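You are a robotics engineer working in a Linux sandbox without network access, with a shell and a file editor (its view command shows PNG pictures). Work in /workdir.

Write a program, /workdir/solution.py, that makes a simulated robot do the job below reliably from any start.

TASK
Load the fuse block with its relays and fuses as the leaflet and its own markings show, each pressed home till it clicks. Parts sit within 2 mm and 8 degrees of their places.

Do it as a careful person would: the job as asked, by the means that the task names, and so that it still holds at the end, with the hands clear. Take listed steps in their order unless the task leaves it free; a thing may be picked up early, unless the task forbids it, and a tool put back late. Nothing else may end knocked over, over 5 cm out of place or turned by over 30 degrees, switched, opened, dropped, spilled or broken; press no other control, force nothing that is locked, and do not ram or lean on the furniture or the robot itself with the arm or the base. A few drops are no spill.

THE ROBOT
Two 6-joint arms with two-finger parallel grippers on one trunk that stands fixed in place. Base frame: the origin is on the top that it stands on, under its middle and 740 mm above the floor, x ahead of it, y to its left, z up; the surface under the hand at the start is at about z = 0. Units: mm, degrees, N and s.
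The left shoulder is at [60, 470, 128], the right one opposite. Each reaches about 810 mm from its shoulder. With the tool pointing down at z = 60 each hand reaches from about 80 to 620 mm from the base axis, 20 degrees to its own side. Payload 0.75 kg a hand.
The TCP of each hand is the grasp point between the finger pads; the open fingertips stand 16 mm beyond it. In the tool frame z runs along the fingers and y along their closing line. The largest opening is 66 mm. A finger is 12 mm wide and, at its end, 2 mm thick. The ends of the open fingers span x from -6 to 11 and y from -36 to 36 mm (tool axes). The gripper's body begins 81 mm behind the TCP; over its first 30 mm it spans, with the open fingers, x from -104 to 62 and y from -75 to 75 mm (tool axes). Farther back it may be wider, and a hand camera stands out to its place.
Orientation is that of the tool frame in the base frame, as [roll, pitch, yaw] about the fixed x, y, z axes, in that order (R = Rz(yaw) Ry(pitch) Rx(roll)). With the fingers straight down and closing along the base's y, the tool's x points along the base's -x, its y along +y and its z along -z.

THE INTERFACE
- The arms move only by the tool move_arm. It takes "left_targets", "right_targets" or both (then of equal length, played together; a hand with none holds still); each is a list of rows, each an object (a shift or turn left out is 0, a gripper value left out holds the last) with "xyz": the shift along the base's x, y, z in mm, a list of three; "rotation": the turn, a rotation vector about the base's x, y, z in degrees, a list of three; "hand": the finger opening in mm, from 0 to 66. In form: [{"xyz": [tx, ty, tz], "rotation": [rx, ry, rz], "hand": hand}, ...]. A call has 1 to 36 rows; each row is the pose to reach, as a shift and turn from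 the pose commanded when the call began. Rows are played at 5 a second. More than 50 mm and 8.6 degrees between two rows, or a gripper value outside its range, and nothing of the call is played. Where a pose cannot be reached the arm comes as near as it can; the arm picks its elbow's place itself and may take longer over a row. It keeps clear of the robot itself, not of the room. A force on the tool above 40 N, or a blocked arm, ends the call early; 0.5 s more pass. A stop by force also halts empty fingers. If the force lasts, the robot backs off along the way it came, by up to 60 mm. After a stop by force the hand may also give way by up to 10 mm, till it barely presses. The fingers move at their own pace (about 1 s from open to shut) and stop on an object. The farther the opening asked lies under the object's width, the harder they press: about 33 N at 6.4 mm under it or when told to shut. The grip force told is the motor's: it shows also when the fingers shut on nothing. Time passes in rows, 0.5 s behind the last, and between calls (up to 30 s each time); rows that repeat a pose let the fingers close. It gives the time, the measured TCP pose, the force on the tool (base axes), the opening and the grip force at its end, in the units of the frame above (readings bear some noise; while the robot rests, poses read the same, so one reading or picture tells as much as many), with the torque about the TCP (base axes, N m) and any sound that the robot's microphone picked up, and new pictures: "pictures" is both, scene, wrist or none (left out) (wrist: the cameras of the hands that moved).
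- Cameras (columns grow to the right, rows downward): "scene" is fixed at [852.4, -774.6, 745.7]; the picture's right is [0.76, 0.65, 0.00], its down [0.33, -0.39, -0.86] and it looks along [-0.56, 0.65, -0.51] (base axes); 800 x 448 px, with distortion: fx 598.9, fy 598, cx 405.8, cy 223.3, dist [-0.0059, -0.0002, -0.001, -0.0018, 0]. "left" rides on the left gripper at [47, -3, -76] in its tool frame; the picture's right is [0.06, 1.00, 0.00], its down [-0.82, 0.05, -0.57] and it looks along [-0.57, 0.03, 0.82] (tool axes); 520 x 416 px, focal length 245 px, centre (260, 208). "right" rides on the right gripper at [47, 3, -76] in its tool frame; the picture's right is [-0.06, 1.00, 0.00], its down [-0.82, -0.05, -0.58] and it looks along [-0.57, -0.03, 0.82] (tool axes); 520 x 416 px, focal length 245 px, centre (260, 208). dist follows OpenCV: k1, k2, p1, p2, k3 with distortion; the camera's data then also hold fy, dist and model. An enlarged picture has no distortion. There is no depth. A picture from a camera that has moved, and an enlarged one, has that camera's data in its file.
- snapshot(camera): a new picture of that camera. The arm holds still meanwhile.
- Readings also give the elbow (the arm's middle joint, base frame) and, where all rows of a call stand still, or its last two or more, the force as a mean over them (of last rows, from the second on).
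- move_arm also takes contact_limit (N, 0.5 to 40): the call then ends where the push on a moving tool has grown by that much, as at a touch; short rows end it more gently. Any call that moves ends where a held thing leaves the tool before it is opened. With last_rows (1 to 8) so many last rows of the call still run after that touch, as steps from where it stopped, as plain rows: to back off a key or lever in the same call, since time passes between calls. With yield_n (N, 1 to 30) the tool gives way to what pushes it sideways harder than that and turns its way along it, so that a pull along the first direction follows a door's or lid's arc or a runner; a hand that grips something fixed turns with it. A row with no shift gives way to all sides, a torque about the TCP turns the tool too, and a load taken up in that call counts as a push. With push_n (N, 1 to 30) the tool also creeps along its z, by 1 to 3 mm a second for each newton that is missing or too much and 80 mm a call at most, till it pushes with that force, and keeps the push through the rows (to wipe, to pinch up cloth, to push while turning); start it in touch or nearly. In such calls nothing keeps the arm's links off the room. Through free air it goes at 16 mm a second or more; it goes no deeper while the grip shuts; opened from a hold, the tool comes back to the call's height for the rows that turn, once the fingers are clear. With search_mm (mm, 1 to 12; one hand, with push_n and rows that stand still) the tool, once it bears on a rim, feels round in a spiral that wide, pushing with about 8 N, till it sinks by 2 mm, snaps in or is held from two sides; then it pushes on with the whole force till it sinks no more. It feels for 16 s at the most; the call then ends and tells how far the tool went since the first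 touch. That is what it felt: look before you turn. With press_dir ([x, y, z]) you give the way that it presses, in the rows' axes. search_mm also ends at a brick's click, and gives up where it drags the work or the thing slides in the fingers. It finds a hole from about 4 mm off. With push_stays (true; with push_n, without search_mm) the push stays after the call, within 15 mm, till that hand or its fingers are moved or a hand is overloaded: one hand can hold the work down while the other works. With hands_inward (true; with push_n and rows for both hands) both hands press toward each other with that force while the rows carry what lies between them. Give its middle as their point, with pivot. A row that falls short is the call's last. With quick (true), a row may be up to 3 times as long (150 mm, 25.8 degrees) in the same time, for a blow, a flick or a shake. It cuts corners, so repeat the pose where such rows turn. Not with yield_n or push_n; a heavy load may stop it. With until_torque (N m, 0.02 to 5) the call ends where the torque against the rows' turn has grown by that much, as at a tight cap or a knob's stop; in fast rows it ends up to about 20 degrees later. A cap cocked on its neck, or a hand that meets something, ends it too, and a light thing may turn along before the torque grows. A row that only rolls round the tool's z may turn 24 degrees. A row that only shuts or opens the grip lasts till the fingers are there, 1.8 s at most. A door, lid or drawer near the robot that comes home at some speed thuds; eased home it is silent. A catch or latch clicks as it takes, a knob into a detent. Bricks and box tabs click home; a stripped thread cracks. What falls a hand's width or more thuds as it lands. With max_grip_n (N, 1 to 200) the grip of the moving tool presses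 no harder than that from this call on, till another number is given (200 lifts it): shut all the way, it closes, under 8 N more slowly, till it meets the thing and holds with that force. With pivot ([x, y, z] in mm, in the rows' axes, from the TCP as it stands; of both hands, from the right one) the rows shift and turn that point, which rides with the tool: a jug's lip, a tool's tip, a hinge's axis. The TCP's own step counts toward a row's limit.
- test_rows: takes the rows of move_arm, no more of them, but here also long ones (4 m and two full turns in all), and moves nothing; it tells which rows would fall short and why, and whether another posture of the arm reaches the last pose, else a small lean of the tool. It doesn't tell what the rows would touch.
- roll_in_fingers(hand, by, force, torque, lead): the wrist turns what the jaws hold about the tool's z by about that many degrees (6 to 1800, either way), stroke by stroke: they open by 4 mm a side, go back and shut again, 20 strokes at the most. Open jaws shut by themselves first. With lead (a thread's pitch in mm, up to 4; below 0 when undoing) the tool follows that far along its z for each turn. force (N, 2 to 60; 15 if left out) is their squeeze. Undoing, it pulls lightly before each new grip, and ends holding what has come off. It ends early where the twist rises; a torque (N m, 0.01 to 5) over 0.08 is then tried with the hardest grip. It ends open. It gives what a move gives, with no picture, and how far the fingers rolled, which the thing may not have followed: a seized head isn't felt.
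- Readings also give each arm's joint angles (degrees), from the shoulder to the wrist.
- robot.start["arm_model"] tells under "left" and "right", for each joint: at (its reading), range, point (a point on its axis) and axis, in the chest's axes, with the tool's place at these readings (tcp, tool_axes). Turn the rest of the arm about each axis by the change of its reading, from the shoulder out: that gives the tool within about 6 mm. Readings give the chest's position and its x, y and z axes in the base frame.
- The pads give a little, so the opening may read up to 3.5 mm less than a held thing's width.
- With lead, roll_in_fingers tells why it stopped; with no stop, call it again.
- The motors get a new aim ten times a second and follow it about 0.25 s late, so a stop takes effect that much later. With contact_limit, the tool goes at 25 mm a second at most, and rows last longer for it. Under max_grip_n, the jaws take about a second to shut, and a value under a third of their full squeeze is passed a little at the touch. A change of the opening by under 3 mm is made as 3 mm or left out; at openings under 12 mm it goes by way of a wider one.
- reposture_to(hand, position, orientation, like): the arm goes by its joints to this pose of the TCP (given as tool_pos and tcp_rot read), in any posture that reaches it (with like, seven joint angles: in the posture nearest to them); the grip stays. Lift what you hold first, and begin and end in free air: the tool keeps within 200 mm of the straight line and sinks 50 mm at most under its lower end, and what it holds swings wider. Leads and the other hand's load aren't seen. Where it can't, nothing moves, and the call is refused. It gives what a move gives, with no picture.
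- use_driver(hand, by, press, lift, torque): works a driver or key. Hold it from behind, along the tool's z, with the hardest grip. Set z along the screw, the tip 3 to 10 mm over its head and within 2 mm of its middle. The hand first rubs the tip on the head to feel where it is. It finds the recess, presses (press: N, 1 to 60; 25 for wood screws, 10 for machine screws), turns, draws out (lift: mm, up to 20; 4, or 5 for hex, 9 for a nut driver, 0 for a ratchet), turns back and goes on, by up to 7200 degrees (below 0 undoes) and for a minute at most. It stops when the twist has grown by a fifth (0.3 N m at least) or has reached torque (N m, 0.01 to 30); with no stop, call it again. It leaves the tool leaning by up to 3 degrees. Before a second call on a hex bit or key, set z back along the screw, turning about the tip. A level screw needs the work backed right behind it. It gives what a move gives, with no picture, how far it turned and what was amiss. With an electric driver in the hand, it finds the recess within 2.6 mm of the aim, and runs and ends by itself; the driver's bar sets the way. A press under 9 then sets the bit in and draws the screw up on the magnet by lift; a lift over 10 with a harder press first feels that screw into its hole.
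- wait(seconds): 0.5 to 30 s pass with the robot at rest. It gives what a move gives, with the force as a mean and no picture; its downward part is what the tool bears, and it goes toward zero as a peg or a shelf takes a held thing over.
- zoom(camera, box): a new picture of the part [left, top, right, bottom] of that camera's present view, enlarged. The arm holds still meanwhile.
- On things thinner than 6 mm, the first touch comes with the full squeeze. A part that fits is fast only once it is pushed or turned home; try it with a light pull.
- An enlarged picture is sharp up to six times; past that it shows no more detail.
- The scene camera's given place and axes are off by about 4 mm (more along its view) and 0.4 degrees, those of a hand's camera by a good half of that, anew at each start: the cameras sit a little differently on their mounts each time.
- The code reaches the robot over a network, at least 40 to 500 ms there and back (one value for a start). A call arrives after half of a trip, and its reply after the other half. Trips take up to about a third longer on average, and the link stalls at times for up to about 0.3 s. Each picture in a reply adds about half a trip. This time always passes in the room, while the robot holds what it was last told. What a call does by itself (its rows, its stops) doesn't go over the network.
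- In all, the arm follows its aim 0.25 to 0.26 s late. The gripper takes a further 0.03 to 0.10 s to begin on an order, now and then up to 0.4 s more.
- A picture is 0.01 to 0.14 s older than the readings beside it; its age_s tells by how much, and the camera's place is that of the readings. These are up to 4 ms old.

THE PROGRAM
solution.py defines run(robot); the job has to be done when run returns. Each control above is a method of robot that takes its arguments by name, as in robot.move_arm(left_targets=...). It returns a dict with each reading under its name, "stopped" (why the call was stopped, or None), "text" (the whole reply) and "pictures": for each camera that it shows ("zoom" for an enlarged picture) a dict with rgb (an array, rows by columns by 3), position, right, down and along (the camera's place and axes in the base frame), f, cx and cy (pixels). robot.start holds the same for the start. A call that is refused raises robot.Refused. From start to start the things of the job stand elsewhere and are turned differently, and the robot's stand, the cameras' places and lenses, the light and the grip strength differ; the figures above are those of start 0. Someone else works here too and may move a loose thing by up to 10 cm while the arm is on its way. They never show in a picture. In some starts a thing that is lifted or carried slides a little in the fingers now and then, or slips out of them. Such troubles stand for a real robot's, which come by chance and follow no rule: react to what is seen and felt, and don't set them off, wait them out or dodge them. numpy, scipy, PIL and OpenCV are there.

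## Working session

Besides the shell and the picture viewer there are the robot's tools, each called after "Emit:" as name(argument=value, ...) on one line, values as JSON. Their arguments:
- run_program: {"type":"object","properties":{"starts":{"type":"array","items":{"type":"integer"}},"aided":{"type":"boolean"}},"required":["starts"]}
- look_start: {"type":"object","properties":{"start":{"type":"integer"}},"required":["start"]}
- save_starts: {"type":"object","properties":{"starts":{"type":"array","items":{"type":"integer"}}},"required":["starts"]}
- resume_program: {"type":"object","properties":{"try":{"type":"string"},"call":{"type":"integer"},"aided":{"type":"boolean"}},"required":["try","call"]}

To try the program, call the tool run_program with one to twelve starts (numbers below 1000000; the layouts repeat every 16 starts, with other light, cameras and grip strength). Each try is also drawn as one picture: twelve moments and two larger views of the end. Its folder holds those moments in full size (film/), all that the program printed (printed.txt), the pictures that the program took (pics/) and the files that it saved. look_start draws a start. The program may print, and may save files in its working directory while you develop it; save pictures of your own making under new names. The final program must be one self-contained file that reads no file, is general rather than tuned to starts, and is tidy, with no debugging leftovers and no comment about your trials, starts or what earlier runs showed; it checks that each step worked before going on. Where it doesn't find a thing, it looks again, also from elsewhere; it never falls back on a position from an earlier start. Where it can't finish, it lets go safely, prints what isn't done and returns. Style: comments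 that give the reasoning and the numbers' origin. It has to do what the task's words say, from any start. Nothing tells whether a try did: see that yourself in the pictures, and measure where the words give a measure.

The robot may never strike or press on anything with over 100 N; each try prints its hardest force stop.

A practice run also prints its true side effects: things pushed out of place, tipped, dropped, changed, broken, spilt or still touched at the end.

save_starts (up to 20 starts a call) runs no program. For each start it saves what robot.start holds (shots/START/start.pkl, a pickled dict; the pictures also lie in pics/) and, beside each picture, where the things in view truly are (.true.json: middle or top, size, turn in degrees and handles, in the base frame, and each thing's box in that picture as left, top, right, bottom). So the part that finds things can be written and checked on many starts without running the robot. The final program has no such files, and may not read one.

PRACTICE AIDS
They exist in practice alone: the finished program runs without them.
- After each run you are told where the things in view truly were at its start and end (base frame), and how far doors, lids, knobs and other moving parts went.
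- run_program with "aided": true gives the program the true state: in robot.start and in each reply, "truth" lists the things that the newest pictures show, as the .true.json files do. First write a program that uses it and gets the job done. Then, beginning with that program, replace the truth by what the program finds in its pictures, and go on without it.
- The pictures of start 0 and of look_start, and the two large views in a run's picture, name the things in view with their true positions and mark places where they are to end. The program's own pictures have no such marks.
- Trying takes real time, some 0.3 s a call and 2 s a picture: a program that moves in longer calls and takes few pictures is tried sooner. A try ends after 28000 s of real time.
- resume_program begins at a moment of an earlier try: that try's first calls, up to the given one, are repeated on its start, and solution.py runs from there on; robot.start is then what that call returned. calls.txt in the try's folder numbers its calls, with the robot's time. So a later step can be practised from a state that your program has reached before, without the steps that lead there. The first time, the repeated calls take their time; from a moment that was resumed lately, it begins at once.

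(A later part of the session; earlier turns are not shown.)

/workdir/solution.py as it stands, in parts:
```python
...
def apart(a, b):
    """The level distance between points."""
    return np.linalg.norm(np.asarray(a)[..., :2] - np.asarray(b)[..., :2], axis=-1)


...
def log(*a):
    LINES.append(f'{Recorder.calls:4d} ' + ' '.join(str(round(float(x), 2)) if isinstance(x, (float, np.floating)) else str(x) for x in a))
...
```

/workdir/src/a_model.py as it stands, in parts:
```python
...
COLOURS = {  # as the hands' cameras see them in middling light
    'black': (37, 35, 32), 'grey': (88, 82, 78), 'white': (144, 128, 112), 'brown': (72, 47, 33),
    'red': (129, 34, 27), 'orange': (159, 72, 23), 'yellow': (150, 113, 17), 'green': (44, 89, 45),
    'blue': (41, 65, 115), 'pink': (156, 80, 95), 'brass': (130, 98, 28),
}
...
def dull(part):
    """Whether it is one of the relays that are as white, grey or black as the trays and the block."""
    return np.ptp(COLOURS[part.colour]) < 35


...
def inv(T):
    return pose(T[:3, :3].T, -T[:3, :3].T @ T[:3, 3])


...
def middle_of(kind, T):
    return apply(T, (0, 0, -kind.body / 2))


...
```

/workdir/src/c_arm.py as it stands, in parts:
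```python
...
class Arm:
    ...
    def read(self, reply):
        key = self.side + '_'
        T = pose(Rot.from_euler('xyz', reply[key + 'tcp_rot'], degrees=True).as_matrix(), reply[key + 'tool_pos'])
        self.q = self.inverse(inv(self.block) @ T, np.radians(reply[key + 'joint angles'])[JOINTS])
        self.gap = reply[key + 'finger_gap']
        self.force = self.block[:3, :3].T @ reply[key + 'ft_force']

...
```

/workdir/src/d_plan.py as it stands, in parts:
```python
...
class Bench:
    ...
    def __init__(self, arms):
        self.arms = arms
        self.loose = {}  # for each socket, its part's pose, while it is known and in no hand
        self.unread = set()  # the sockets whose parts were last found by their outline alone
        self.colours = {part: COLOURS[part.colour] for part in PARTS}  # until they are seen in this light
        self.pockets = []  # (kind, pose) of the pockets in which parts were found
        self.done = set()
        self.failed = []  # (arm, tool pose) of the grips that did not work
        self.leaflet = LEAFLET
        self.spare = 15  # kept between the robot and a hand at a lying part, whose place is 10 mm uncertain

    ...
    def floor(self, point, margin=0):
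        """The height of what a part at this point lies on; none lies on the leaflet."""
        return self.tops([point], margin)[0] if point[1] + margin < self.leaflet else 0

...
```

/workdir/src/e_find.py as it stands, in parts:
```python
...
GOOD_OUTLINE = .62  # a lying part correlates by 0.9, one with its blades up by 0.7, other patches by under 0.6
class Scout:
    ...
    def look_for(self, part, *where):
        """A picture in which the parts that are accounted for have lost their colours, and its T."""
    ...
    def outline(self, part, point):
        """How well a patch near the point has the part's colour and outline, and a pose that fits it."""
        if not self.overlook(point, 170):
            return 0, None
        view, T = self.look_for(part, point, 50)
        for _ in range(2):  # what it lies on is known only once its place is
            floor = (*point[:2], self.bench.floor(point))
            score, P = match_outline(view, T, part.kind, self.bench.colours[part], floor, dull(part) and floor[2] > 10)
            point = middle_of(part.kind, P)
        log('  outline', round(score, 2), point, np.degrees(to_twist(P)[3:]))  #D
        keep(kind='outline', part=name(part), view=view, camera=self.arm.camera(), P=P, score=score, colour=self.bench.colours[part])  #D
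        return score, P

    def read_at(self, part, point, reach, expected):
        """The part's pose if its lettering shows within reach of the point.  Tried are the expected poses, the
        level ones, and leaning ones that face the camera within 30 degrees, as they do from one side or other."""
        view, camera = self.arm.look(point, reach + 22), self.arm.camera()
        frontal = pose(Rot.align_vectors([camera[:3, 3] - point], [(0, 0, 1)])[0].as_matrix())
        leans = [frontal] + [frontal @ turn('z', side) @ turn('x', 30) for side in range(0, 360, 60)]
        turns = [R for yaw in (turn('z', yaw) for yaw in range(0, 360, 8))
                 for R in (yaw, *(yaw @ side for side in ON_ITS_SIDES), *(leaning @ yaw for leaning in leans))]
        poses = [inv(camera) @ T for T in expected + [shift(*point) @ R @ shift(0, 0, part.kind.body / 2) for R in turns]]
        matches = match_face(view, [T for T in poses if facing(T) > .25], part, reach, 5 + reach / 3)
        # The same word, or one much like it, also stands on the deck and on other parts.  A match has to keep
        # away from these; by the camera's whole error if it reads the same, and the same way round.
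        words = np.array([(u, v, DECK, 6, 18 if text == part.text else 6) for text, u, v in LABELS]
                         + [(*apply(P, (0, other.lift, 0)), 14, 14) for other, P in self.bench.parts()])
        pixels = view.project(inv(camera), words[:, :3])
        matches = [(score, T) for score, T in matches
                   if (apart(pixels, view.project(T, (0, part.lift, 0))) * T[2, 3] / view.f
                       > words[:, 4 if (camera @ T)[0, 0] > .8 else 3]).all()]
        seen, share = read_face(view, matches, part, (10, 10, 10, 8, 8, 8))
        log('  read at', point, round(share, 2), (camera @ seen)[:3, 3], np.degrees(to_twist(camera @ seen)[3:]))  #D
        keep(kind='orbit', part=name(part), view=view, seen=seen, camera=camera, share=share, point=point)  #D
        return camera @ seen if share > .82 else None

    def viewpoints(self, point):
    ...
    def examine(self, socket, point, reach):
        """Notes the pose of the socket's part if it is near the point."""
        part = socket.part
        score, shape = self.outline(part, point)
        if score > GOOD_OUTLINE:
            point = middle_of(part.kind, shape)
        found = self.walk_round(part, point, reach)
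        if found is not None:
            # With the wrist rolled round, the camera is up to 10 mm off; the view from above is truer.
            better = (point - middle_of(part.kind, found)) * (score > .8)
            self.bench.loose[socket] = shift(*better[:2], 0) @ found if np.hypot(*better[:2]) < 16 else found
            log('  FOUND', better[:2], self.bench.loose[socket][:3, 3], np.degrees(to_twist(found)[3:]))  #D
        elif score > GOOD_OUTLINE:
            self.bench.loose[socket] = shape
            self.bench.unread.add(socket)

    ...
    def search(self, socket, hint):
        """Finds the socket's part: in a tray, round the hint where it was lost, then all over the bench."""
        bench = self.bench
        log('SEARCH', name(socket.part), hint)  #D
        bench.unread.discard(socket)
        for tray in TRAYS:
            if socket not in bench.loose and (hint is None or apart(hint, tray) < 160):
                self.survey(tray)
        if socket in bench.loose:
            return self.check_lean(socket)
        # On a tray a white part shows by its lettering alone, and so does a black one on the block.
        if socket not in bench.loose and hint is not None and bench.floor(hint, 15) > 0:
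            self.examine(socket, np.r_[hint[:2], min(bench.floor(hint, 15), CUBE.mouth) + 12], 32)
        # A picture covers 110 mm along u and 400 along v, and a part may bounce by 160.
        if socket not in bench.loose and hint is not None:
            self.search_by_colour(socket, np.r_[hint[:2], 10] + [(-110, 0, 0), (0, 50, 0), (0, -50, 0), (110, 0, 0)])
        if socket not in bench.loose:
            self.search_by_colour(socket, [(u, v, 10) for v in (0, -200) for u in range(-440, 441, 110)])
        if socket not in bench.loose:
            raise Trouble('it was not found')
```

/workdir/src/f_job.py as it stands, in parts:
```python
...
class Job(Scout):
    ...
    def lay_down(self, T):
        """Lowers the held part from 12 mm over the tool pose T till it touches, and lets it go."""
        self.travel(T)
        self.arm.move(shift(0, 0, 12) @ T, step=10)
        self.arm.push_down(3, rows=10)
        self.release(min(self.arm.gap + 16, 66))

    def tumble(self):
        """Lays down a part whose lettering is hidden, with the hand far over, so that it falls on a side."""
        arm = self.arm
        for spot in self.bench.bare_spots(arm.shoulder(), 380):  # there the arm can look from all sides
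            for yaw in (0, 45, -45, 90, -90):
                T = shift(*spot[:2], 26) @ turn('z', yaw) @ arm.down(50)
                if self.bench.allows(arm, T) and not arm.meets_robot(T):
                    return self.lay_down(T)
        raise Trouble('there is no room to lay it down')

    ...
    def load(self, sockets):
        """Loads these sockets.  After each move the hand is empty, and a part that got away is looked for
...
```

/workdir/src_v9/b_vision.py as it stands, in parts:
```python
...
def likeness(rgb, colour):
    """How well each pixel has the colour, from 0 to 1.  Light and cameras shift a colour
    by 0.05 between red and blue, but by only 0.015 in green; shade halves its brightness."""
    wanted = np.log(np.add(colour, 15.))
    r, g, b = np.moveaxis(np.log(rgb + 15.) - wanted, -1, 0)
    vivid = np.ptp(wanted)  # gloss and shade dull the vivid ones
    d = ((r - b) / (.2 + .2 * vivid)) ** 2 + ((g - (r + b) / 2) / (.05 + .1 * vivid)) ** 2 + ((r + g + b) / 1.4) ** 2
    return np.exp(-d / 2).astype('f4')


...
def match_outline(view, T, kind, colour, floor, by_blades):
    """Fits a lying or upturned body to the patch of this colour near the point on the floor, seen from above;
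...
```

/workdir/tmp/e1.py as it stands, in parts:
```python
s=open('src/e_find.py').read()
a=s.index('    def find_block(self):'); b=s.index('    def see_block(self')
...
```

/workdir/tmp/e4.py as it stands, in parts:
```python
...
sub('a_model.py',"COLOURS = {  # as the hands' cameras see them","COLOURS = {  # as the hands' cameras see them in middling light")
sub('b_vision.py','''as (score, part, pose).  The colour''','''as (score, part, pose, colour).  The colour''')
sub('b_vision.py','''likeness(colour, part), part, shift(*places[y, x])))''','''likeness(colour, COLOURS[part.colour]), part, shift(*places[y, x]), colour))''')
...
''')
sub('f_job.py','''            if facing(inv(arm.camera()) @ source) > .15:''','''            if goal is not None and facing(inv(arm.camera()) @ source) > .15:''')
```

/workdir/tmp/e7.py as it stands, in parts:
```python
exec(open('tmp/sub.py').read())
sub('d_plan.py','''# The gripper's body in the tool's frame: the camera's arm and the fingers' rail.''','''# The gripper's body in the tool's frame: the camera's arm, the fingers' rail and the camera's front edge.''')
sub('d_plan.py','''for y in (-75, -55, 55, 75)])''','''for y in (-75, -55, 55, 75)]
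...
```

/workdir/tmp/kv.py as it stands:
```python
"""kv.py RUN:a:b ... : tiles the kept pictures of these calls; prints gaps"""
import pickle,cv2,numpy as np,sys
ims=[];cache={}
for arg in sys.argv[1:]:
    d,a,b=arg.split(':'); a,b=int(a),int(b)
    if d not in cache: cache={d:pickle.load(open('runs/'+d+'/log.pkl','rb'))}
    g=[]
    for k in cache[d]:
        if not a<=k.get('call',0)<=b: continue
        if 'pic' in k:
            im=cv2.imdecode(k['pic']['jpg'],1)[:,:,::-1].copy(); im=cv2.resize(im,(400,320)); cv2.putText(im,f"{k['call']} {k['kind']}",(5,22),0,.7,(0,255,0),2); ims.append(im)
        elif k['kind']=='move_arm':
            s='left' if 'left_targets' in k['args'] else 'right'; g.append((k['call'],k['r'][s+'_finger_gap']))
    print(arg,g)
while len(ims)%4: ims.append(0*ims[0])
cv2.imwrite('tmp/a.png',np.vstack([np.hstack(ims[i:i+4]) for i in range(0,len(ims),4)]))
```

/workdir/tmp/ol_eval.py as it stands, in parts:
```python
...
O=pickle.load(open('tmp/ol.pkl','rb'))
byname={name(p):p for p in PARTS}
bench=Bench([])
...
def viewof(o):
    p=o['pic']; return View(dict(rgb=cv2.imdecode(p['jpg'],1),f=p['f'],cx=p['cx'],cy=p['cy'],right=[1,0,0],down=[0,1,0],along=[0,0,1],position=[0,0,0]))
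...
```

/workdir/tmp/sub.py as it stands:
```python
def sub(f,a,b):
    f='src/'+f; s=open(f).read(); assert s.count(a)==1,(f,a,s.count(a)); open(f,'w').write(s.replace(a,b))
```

View /workdir/tmp/a.png

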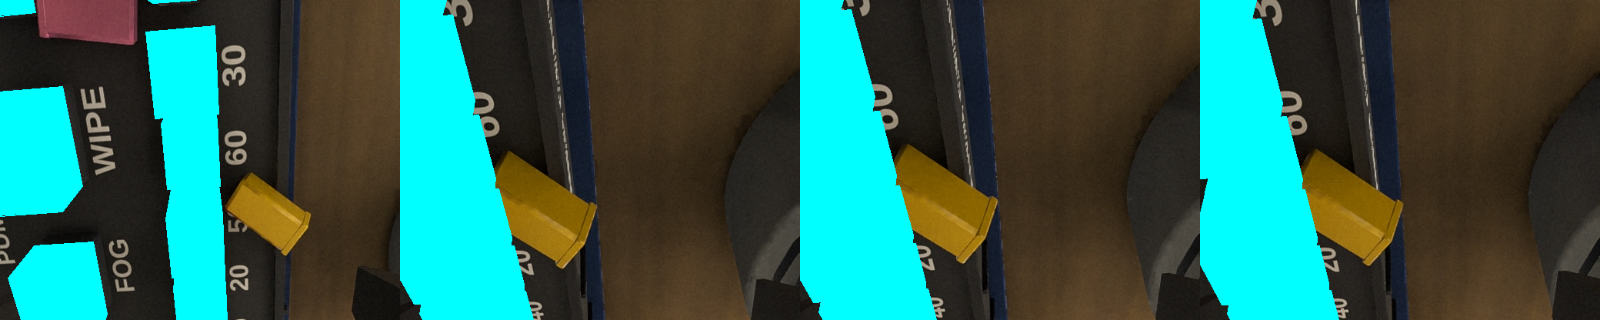

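```bash
cd /workdir && cat > tmp/ol_eval2.py <<'E'
_n=__name__; __name__='x'
exec(open('tmp/ol_eval.py').read())
__name__=_n
R0=pickle.load(open('tmp/olr.pkl','rb'))
_lk=likeness
def likeness(rgb,colour): return _lk(np.maximum(rgb,22),np.maximum(colour,22))
def two(i):
    o=O[i]; part=byname[o['part']]; v=viewof(o); T=inv(o['camera']); pt=middle_of(part.kind,o['P']); floor=(*pt[:2],bench.floor(pt))
    return R0[i][0], match_outline(v,T,part.kind,o.get('colour',COLOURS[part.colour]),floor,dull(part) and floor[2]>10), floor[2]
if __name__=='__main__':
    from multiprocessing import Pool
    cv2.setNumThreads(1)
    R=Pool(2).map(two,range(len(O))); pickle.dump(R,open('tmp/olr2.pkl','wb'))
    for i,(o,r) in enumerate(zip(O,R)):
        if abs(r[0][0]-r[1][0])>.06 and max(r[0][0],r[1][0])>.55: print(i,o['run'],o['call'],o['part'],round(float(r[0][0]),2),round(float(r[1][0]),2),round(float(o['read']),2))
E
time OMP_NUM_THREADS=1 python tmp/ol_eval2.py
```

```text
50 033_start0 649 yellow maxi fuse 20 0.54 0.93 0.5
51 033_start0 678 yellow maxi fuse 20 0.57 0.95 0.93
94 033_start6 750 black micro relay WIPE 0.89 0.83 0.94
128 033_start9 974 yellow maxi fuse 20 0.6 0.91 0.92
129 033_start9 1104 yellow maxi fuse 20 0.84 0.92 0.9
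172 043_start11 1162 yellow cartridge fuse 60 0.39 0.7 0.92
173 043_start11 1350 yellow cartridge fuse 60 0.26 0.76 0.91
184 043_start20 644 yellow maxi fuse 20 0.6 0.96 0.94
185 043_start20 882 red cartridge fuse 50 0.77 0.71 0.96
192 043_start29 233 grey cube relay PUMP 0.6 0.53 0.27
258 044_start29 953 yellow cartridge fuse 60 0.58 0.93 0.91
286 045_start10 988 black cube relay FAN 0.65 0.52 0.37
287 045_start10 1033 black cube relay FAN 0.61 0.54 0.37
288 045_start10 1083 black cube relay FAN 0.6 0.53 0.39
322 045_start31 533 yellow maxi fuse 20 0.87 0.93 0.37
323 045_start31 559 yellow maxi fuse 20 0.86 0.94 0.3
336 045_start44 469 black micro relay WIPE 0.55 0.4 0.0
341 045_start44 773 red maxi fuse 50 0.7 0.84 0.21
353 045_start44 1697 yellow cartridge fuse 60 0.71 0.77 0.38
394 046_start13 168 black cube relay FAN 0.63 0.57 0.0
399 046_start13 332 black cube relay FAN 0.62 0.55 0.29
400 046_start13 358 black cube relay FAN 0.6 0.5 0.0
401 046_start13 378 black cube relay FAN 0.56 0.45 0.19
425 046_start28 541 black micro relay WIPE 0.56 0.45 0.0
433 046_start28 914 black micro relay WIPE 0.56 0.68 0.0
437 046_start28 1027 black micro relay WIPE 0.53 0.69 0.0
440 046_start28 1077 black micro relay WIPE 0.56 0.47 0.0
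446 046_start28 1551 yellow cartridge fuse 60 0.18 0.61 0.91
452 046_start28 1914 black micro relay WIPE 0.54 0.7 0.0
453 046_start28 1920 black micro relay WIPE 0.57 0.47 0.0
467 046_start44 1013 yellow cartridge fuse 60 0.44 0.7 0.3
471 046_start44 1137 yellow cartridge fuse 60 0.5 0.77 0.3
474 046_start44 1198 yellow cartridge fuse 60 0.59 0.7 0.39
482 046_start44 1749 yellow cartridge fuse 60 0.5 0.69 0.31
real	4m29.969s
user	8m51.614s
sys	0m1.370s
```

```bash
cd /workdir && awk '$1>=1600' runs/046_start13/log.txt | grep -E "SEARCH|FOUND|read at|outline|TROUBLE|deck" | tail -32 | cut -c1-150; c=$(grep FOUND runs/046_start13/log.txt | tail -1 | awk '{print $1}'); python tmp/kv.py 046_start13:$((c-22)):$c > /dev/null
```

```text
1601   deck 12 [-0.16 -0.08  0.09] [-0.    0.1   0.03] 2
1607   deck 17 [-0.16 -0.08 -0.06] [-0.08 -0.02 -0.03] 2
1608 SEARCH black cube relay FAN None
1688   outline 0.4 [-63.66  56.69  48.  ] [ 0. 90.  0.]
1690   no deck 8
1691   read at [-65.71  41.43  50.  ] 0.87 [-85.84  29.77  28.19] [  1.58   1.29 179.92]
1693   deck 37 [-0.19 -0.5   0.05] [-0.02 -0.01 -0.07] 10
1694   read at [-65.71  41.43  50.  ] 0.47 [-80.19  31.78  32.84] [   1.8    -3.44 -178.56]
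1696   deck 18 [-1.2  -0.83 -0.37] [0.   0.02 0.12] 10
1697   read at [-65.71  41.43  50.  ] 0 [-137.15  -77.43  174.07] [ 45.68 155.49  49.18]
1704   no deck 7
1705   read at [-65.71  41.43  50.  ] 0.87 [-73.51  29.71  27.12] [ -2.95  -1.61 179.7 ]
1705   FOUND [0. 0.] [-73.51  29.71  27.12] [ -0.     0.   179.73]
1705 TROUBLE no arm can take it where it lies
1707 TROUBLE no arm can take it where it lies
1709 TROUBLE no arm can take it where it lies
1711 TROUBLE no arm can take it where it lies
1713 TROUBLE no arm can take it where it lies
```

View /workdir/tmp/a.png

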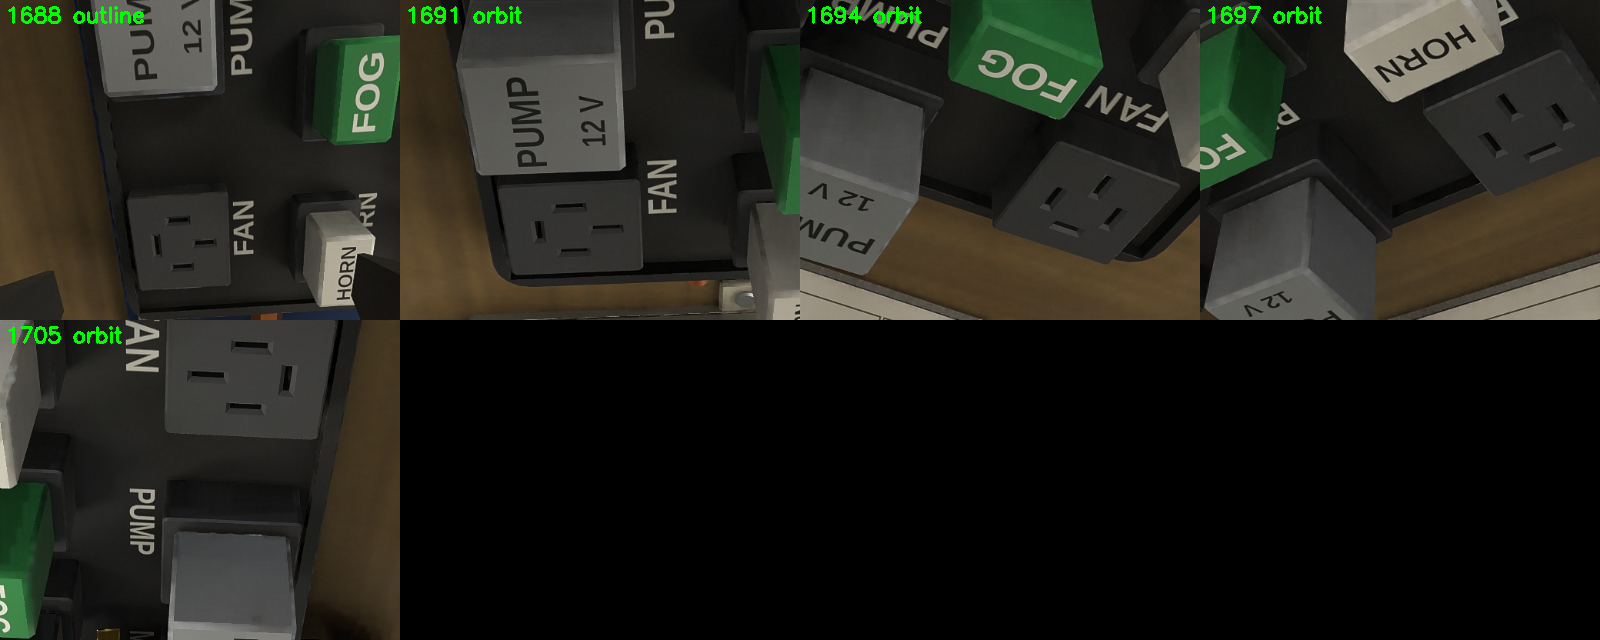

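```bash
cd /workdir && cat > /tmp/ed.py <<'E'
exec(open('tmp/sub.py').read())
sub('b_vision.py','''    """How well each pixel has the colour, from 0 to 1.  Light and cameras shift a colour
    by 0.05 between red and blue, but by only 0.015 in green; shade halves its brightness."""
    wanted = np.log(np.add(colour, 15.))
    r, g, b = np.moveaxis(np.log(rgb + 15.) - wanted, -1, 0)
''','''    """How well each pixel has the colour, from 0 to 1.  Light and cameras shift a colour by 0.05 between red
    and blue, but by only 0.015 in green; shade halves its brightness, and a level under 22 is mere gloss."""
    wanted = np.log(np.maximum(colour, 22) + 15.)
    r, g, b = np.moveaxis(np.log(np.maximum(rgb, 22) + 15.) - wanted, -1, 0)
''')
sub('e_find.py',"""        return camera @ seen if share > .82 else None
""","""        middle = middle_of(part.kind, camera @ seen)
        buried = middle[2] < self.bench.floor(middle, -10) - 10
        return camera @ seen if share > .82 and not buried else None
""")
sub('e_find.py',"""        view, T = self.look_for(part, point, 50)
        for _ in range(2):  # what it lies on is known only once its place is
            floor = (*point[:2], self.bench.floor(point))
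            score, P = match_outline(view, T, part.kind, self.bench.colours[part], floor, dull(part) and floor[2] > 10)
            point = middle_of(part.kind, P)
""","""        view, T = self.look_for(part, point, 50)
        for _ in range(2):  # what it lies on is known only once its place is; an edge holds it up from 3 mm away
            floor = (*point[:2], self.bench.floor(point, 3 * (self.bench.floor(point) < 10)))
            score, P = match_outline(view, T, part.kind, self.bench.colours[part], floor, dull(part) and floor[2] > 10)
            point = middle_of(part.kind, P)
""") if 0 else None
sub('e_find.py',"""        score, shape = self.outline(part, point)
        if score > GOOD_OUTLINE:
""","""        score, shape = self.outline(part, point)
        # Where the hand itself has laid a part, a poorer likeness is enough.
        likely = score > GOOD_OUTLINE - .12 * any(apart(point, p) < 45 for p in self.bench.tumbled_at)
        if likely:
""")
sub('e_find.py',"""        elif score > GOOD_OUTLINE:
""","""        elif likely:
""")
sub('d_plan.py',"""        self.colours = {part""","""        self.tumbled_at = []  # the places where such parts were laid down
        self.colours = {part""")
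sub('f_job.py',"""                    return self.lay_down(T)
""","""                    self.bench.tumbled_at.append(spot)
                    return self.lay_down(T)
""")
sub('e_find.py',"""        if socket not in bench.loose and hint is not None and bench.floor(hint, 15) > 0:
""","""        if hint is not None and bench.floor(hint, 15) > 0:
""")
E
python /tmp/ed.py && cat tmp/unused.py | head -20; python build.py final && python tmp/unused.py; awk 'length>125' solution.py | wc -l; grep -n "#D\|log(\|keep(" solution.py | grep -v "np.log"; rm -rf src_v10; cp -r src src_v10; cp solution.py final_v10.py; python build.py
```

```text
import ast,re
src=open('solution.py').read(); t=ast.parse(src)
names=set()
for n in ast.walk(t):
    if isinstance(n,(ast.FunctionDef,ast.ClassDef)): names.add(n.name)
for n in t.body:
    if isinstance(n,ast.Assign):
        for x in ast.walk(n.targets[0]):
            if isinstance(x,ast.Name): names.add(x.id)
for n in sorted(names):
    if len(re.findall(r'\b'+n+r'\b',src))<2: print('unused top',n)
for f in ast.walk(t):
    if isinstance(f,ast.FunctionDef):
        st={x.id for x in ast.walk(f) if isinstance(x,ast.Name) and isinstance(x.ctx,ast.Store)}|{a.arg for a in f.args.args}
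        ld={x.id for x in ast.walk(f) if isinstance(x,ast.Name) and isinstance(x.ctx,ast.Load)}
        u=st-ld-{'_','self'}
        if u: print(f.name,u)
attrs=set(re.findall(r'self\.(\w+)',src))
for a in attrs:
    if len(re.findall(r'\.'+a+r'\b',src))<2 and not re.search(r'def '+a,src): print('attr',a)
1696 lines
unused top __getattr__
129
[]
2
1760 lines
```

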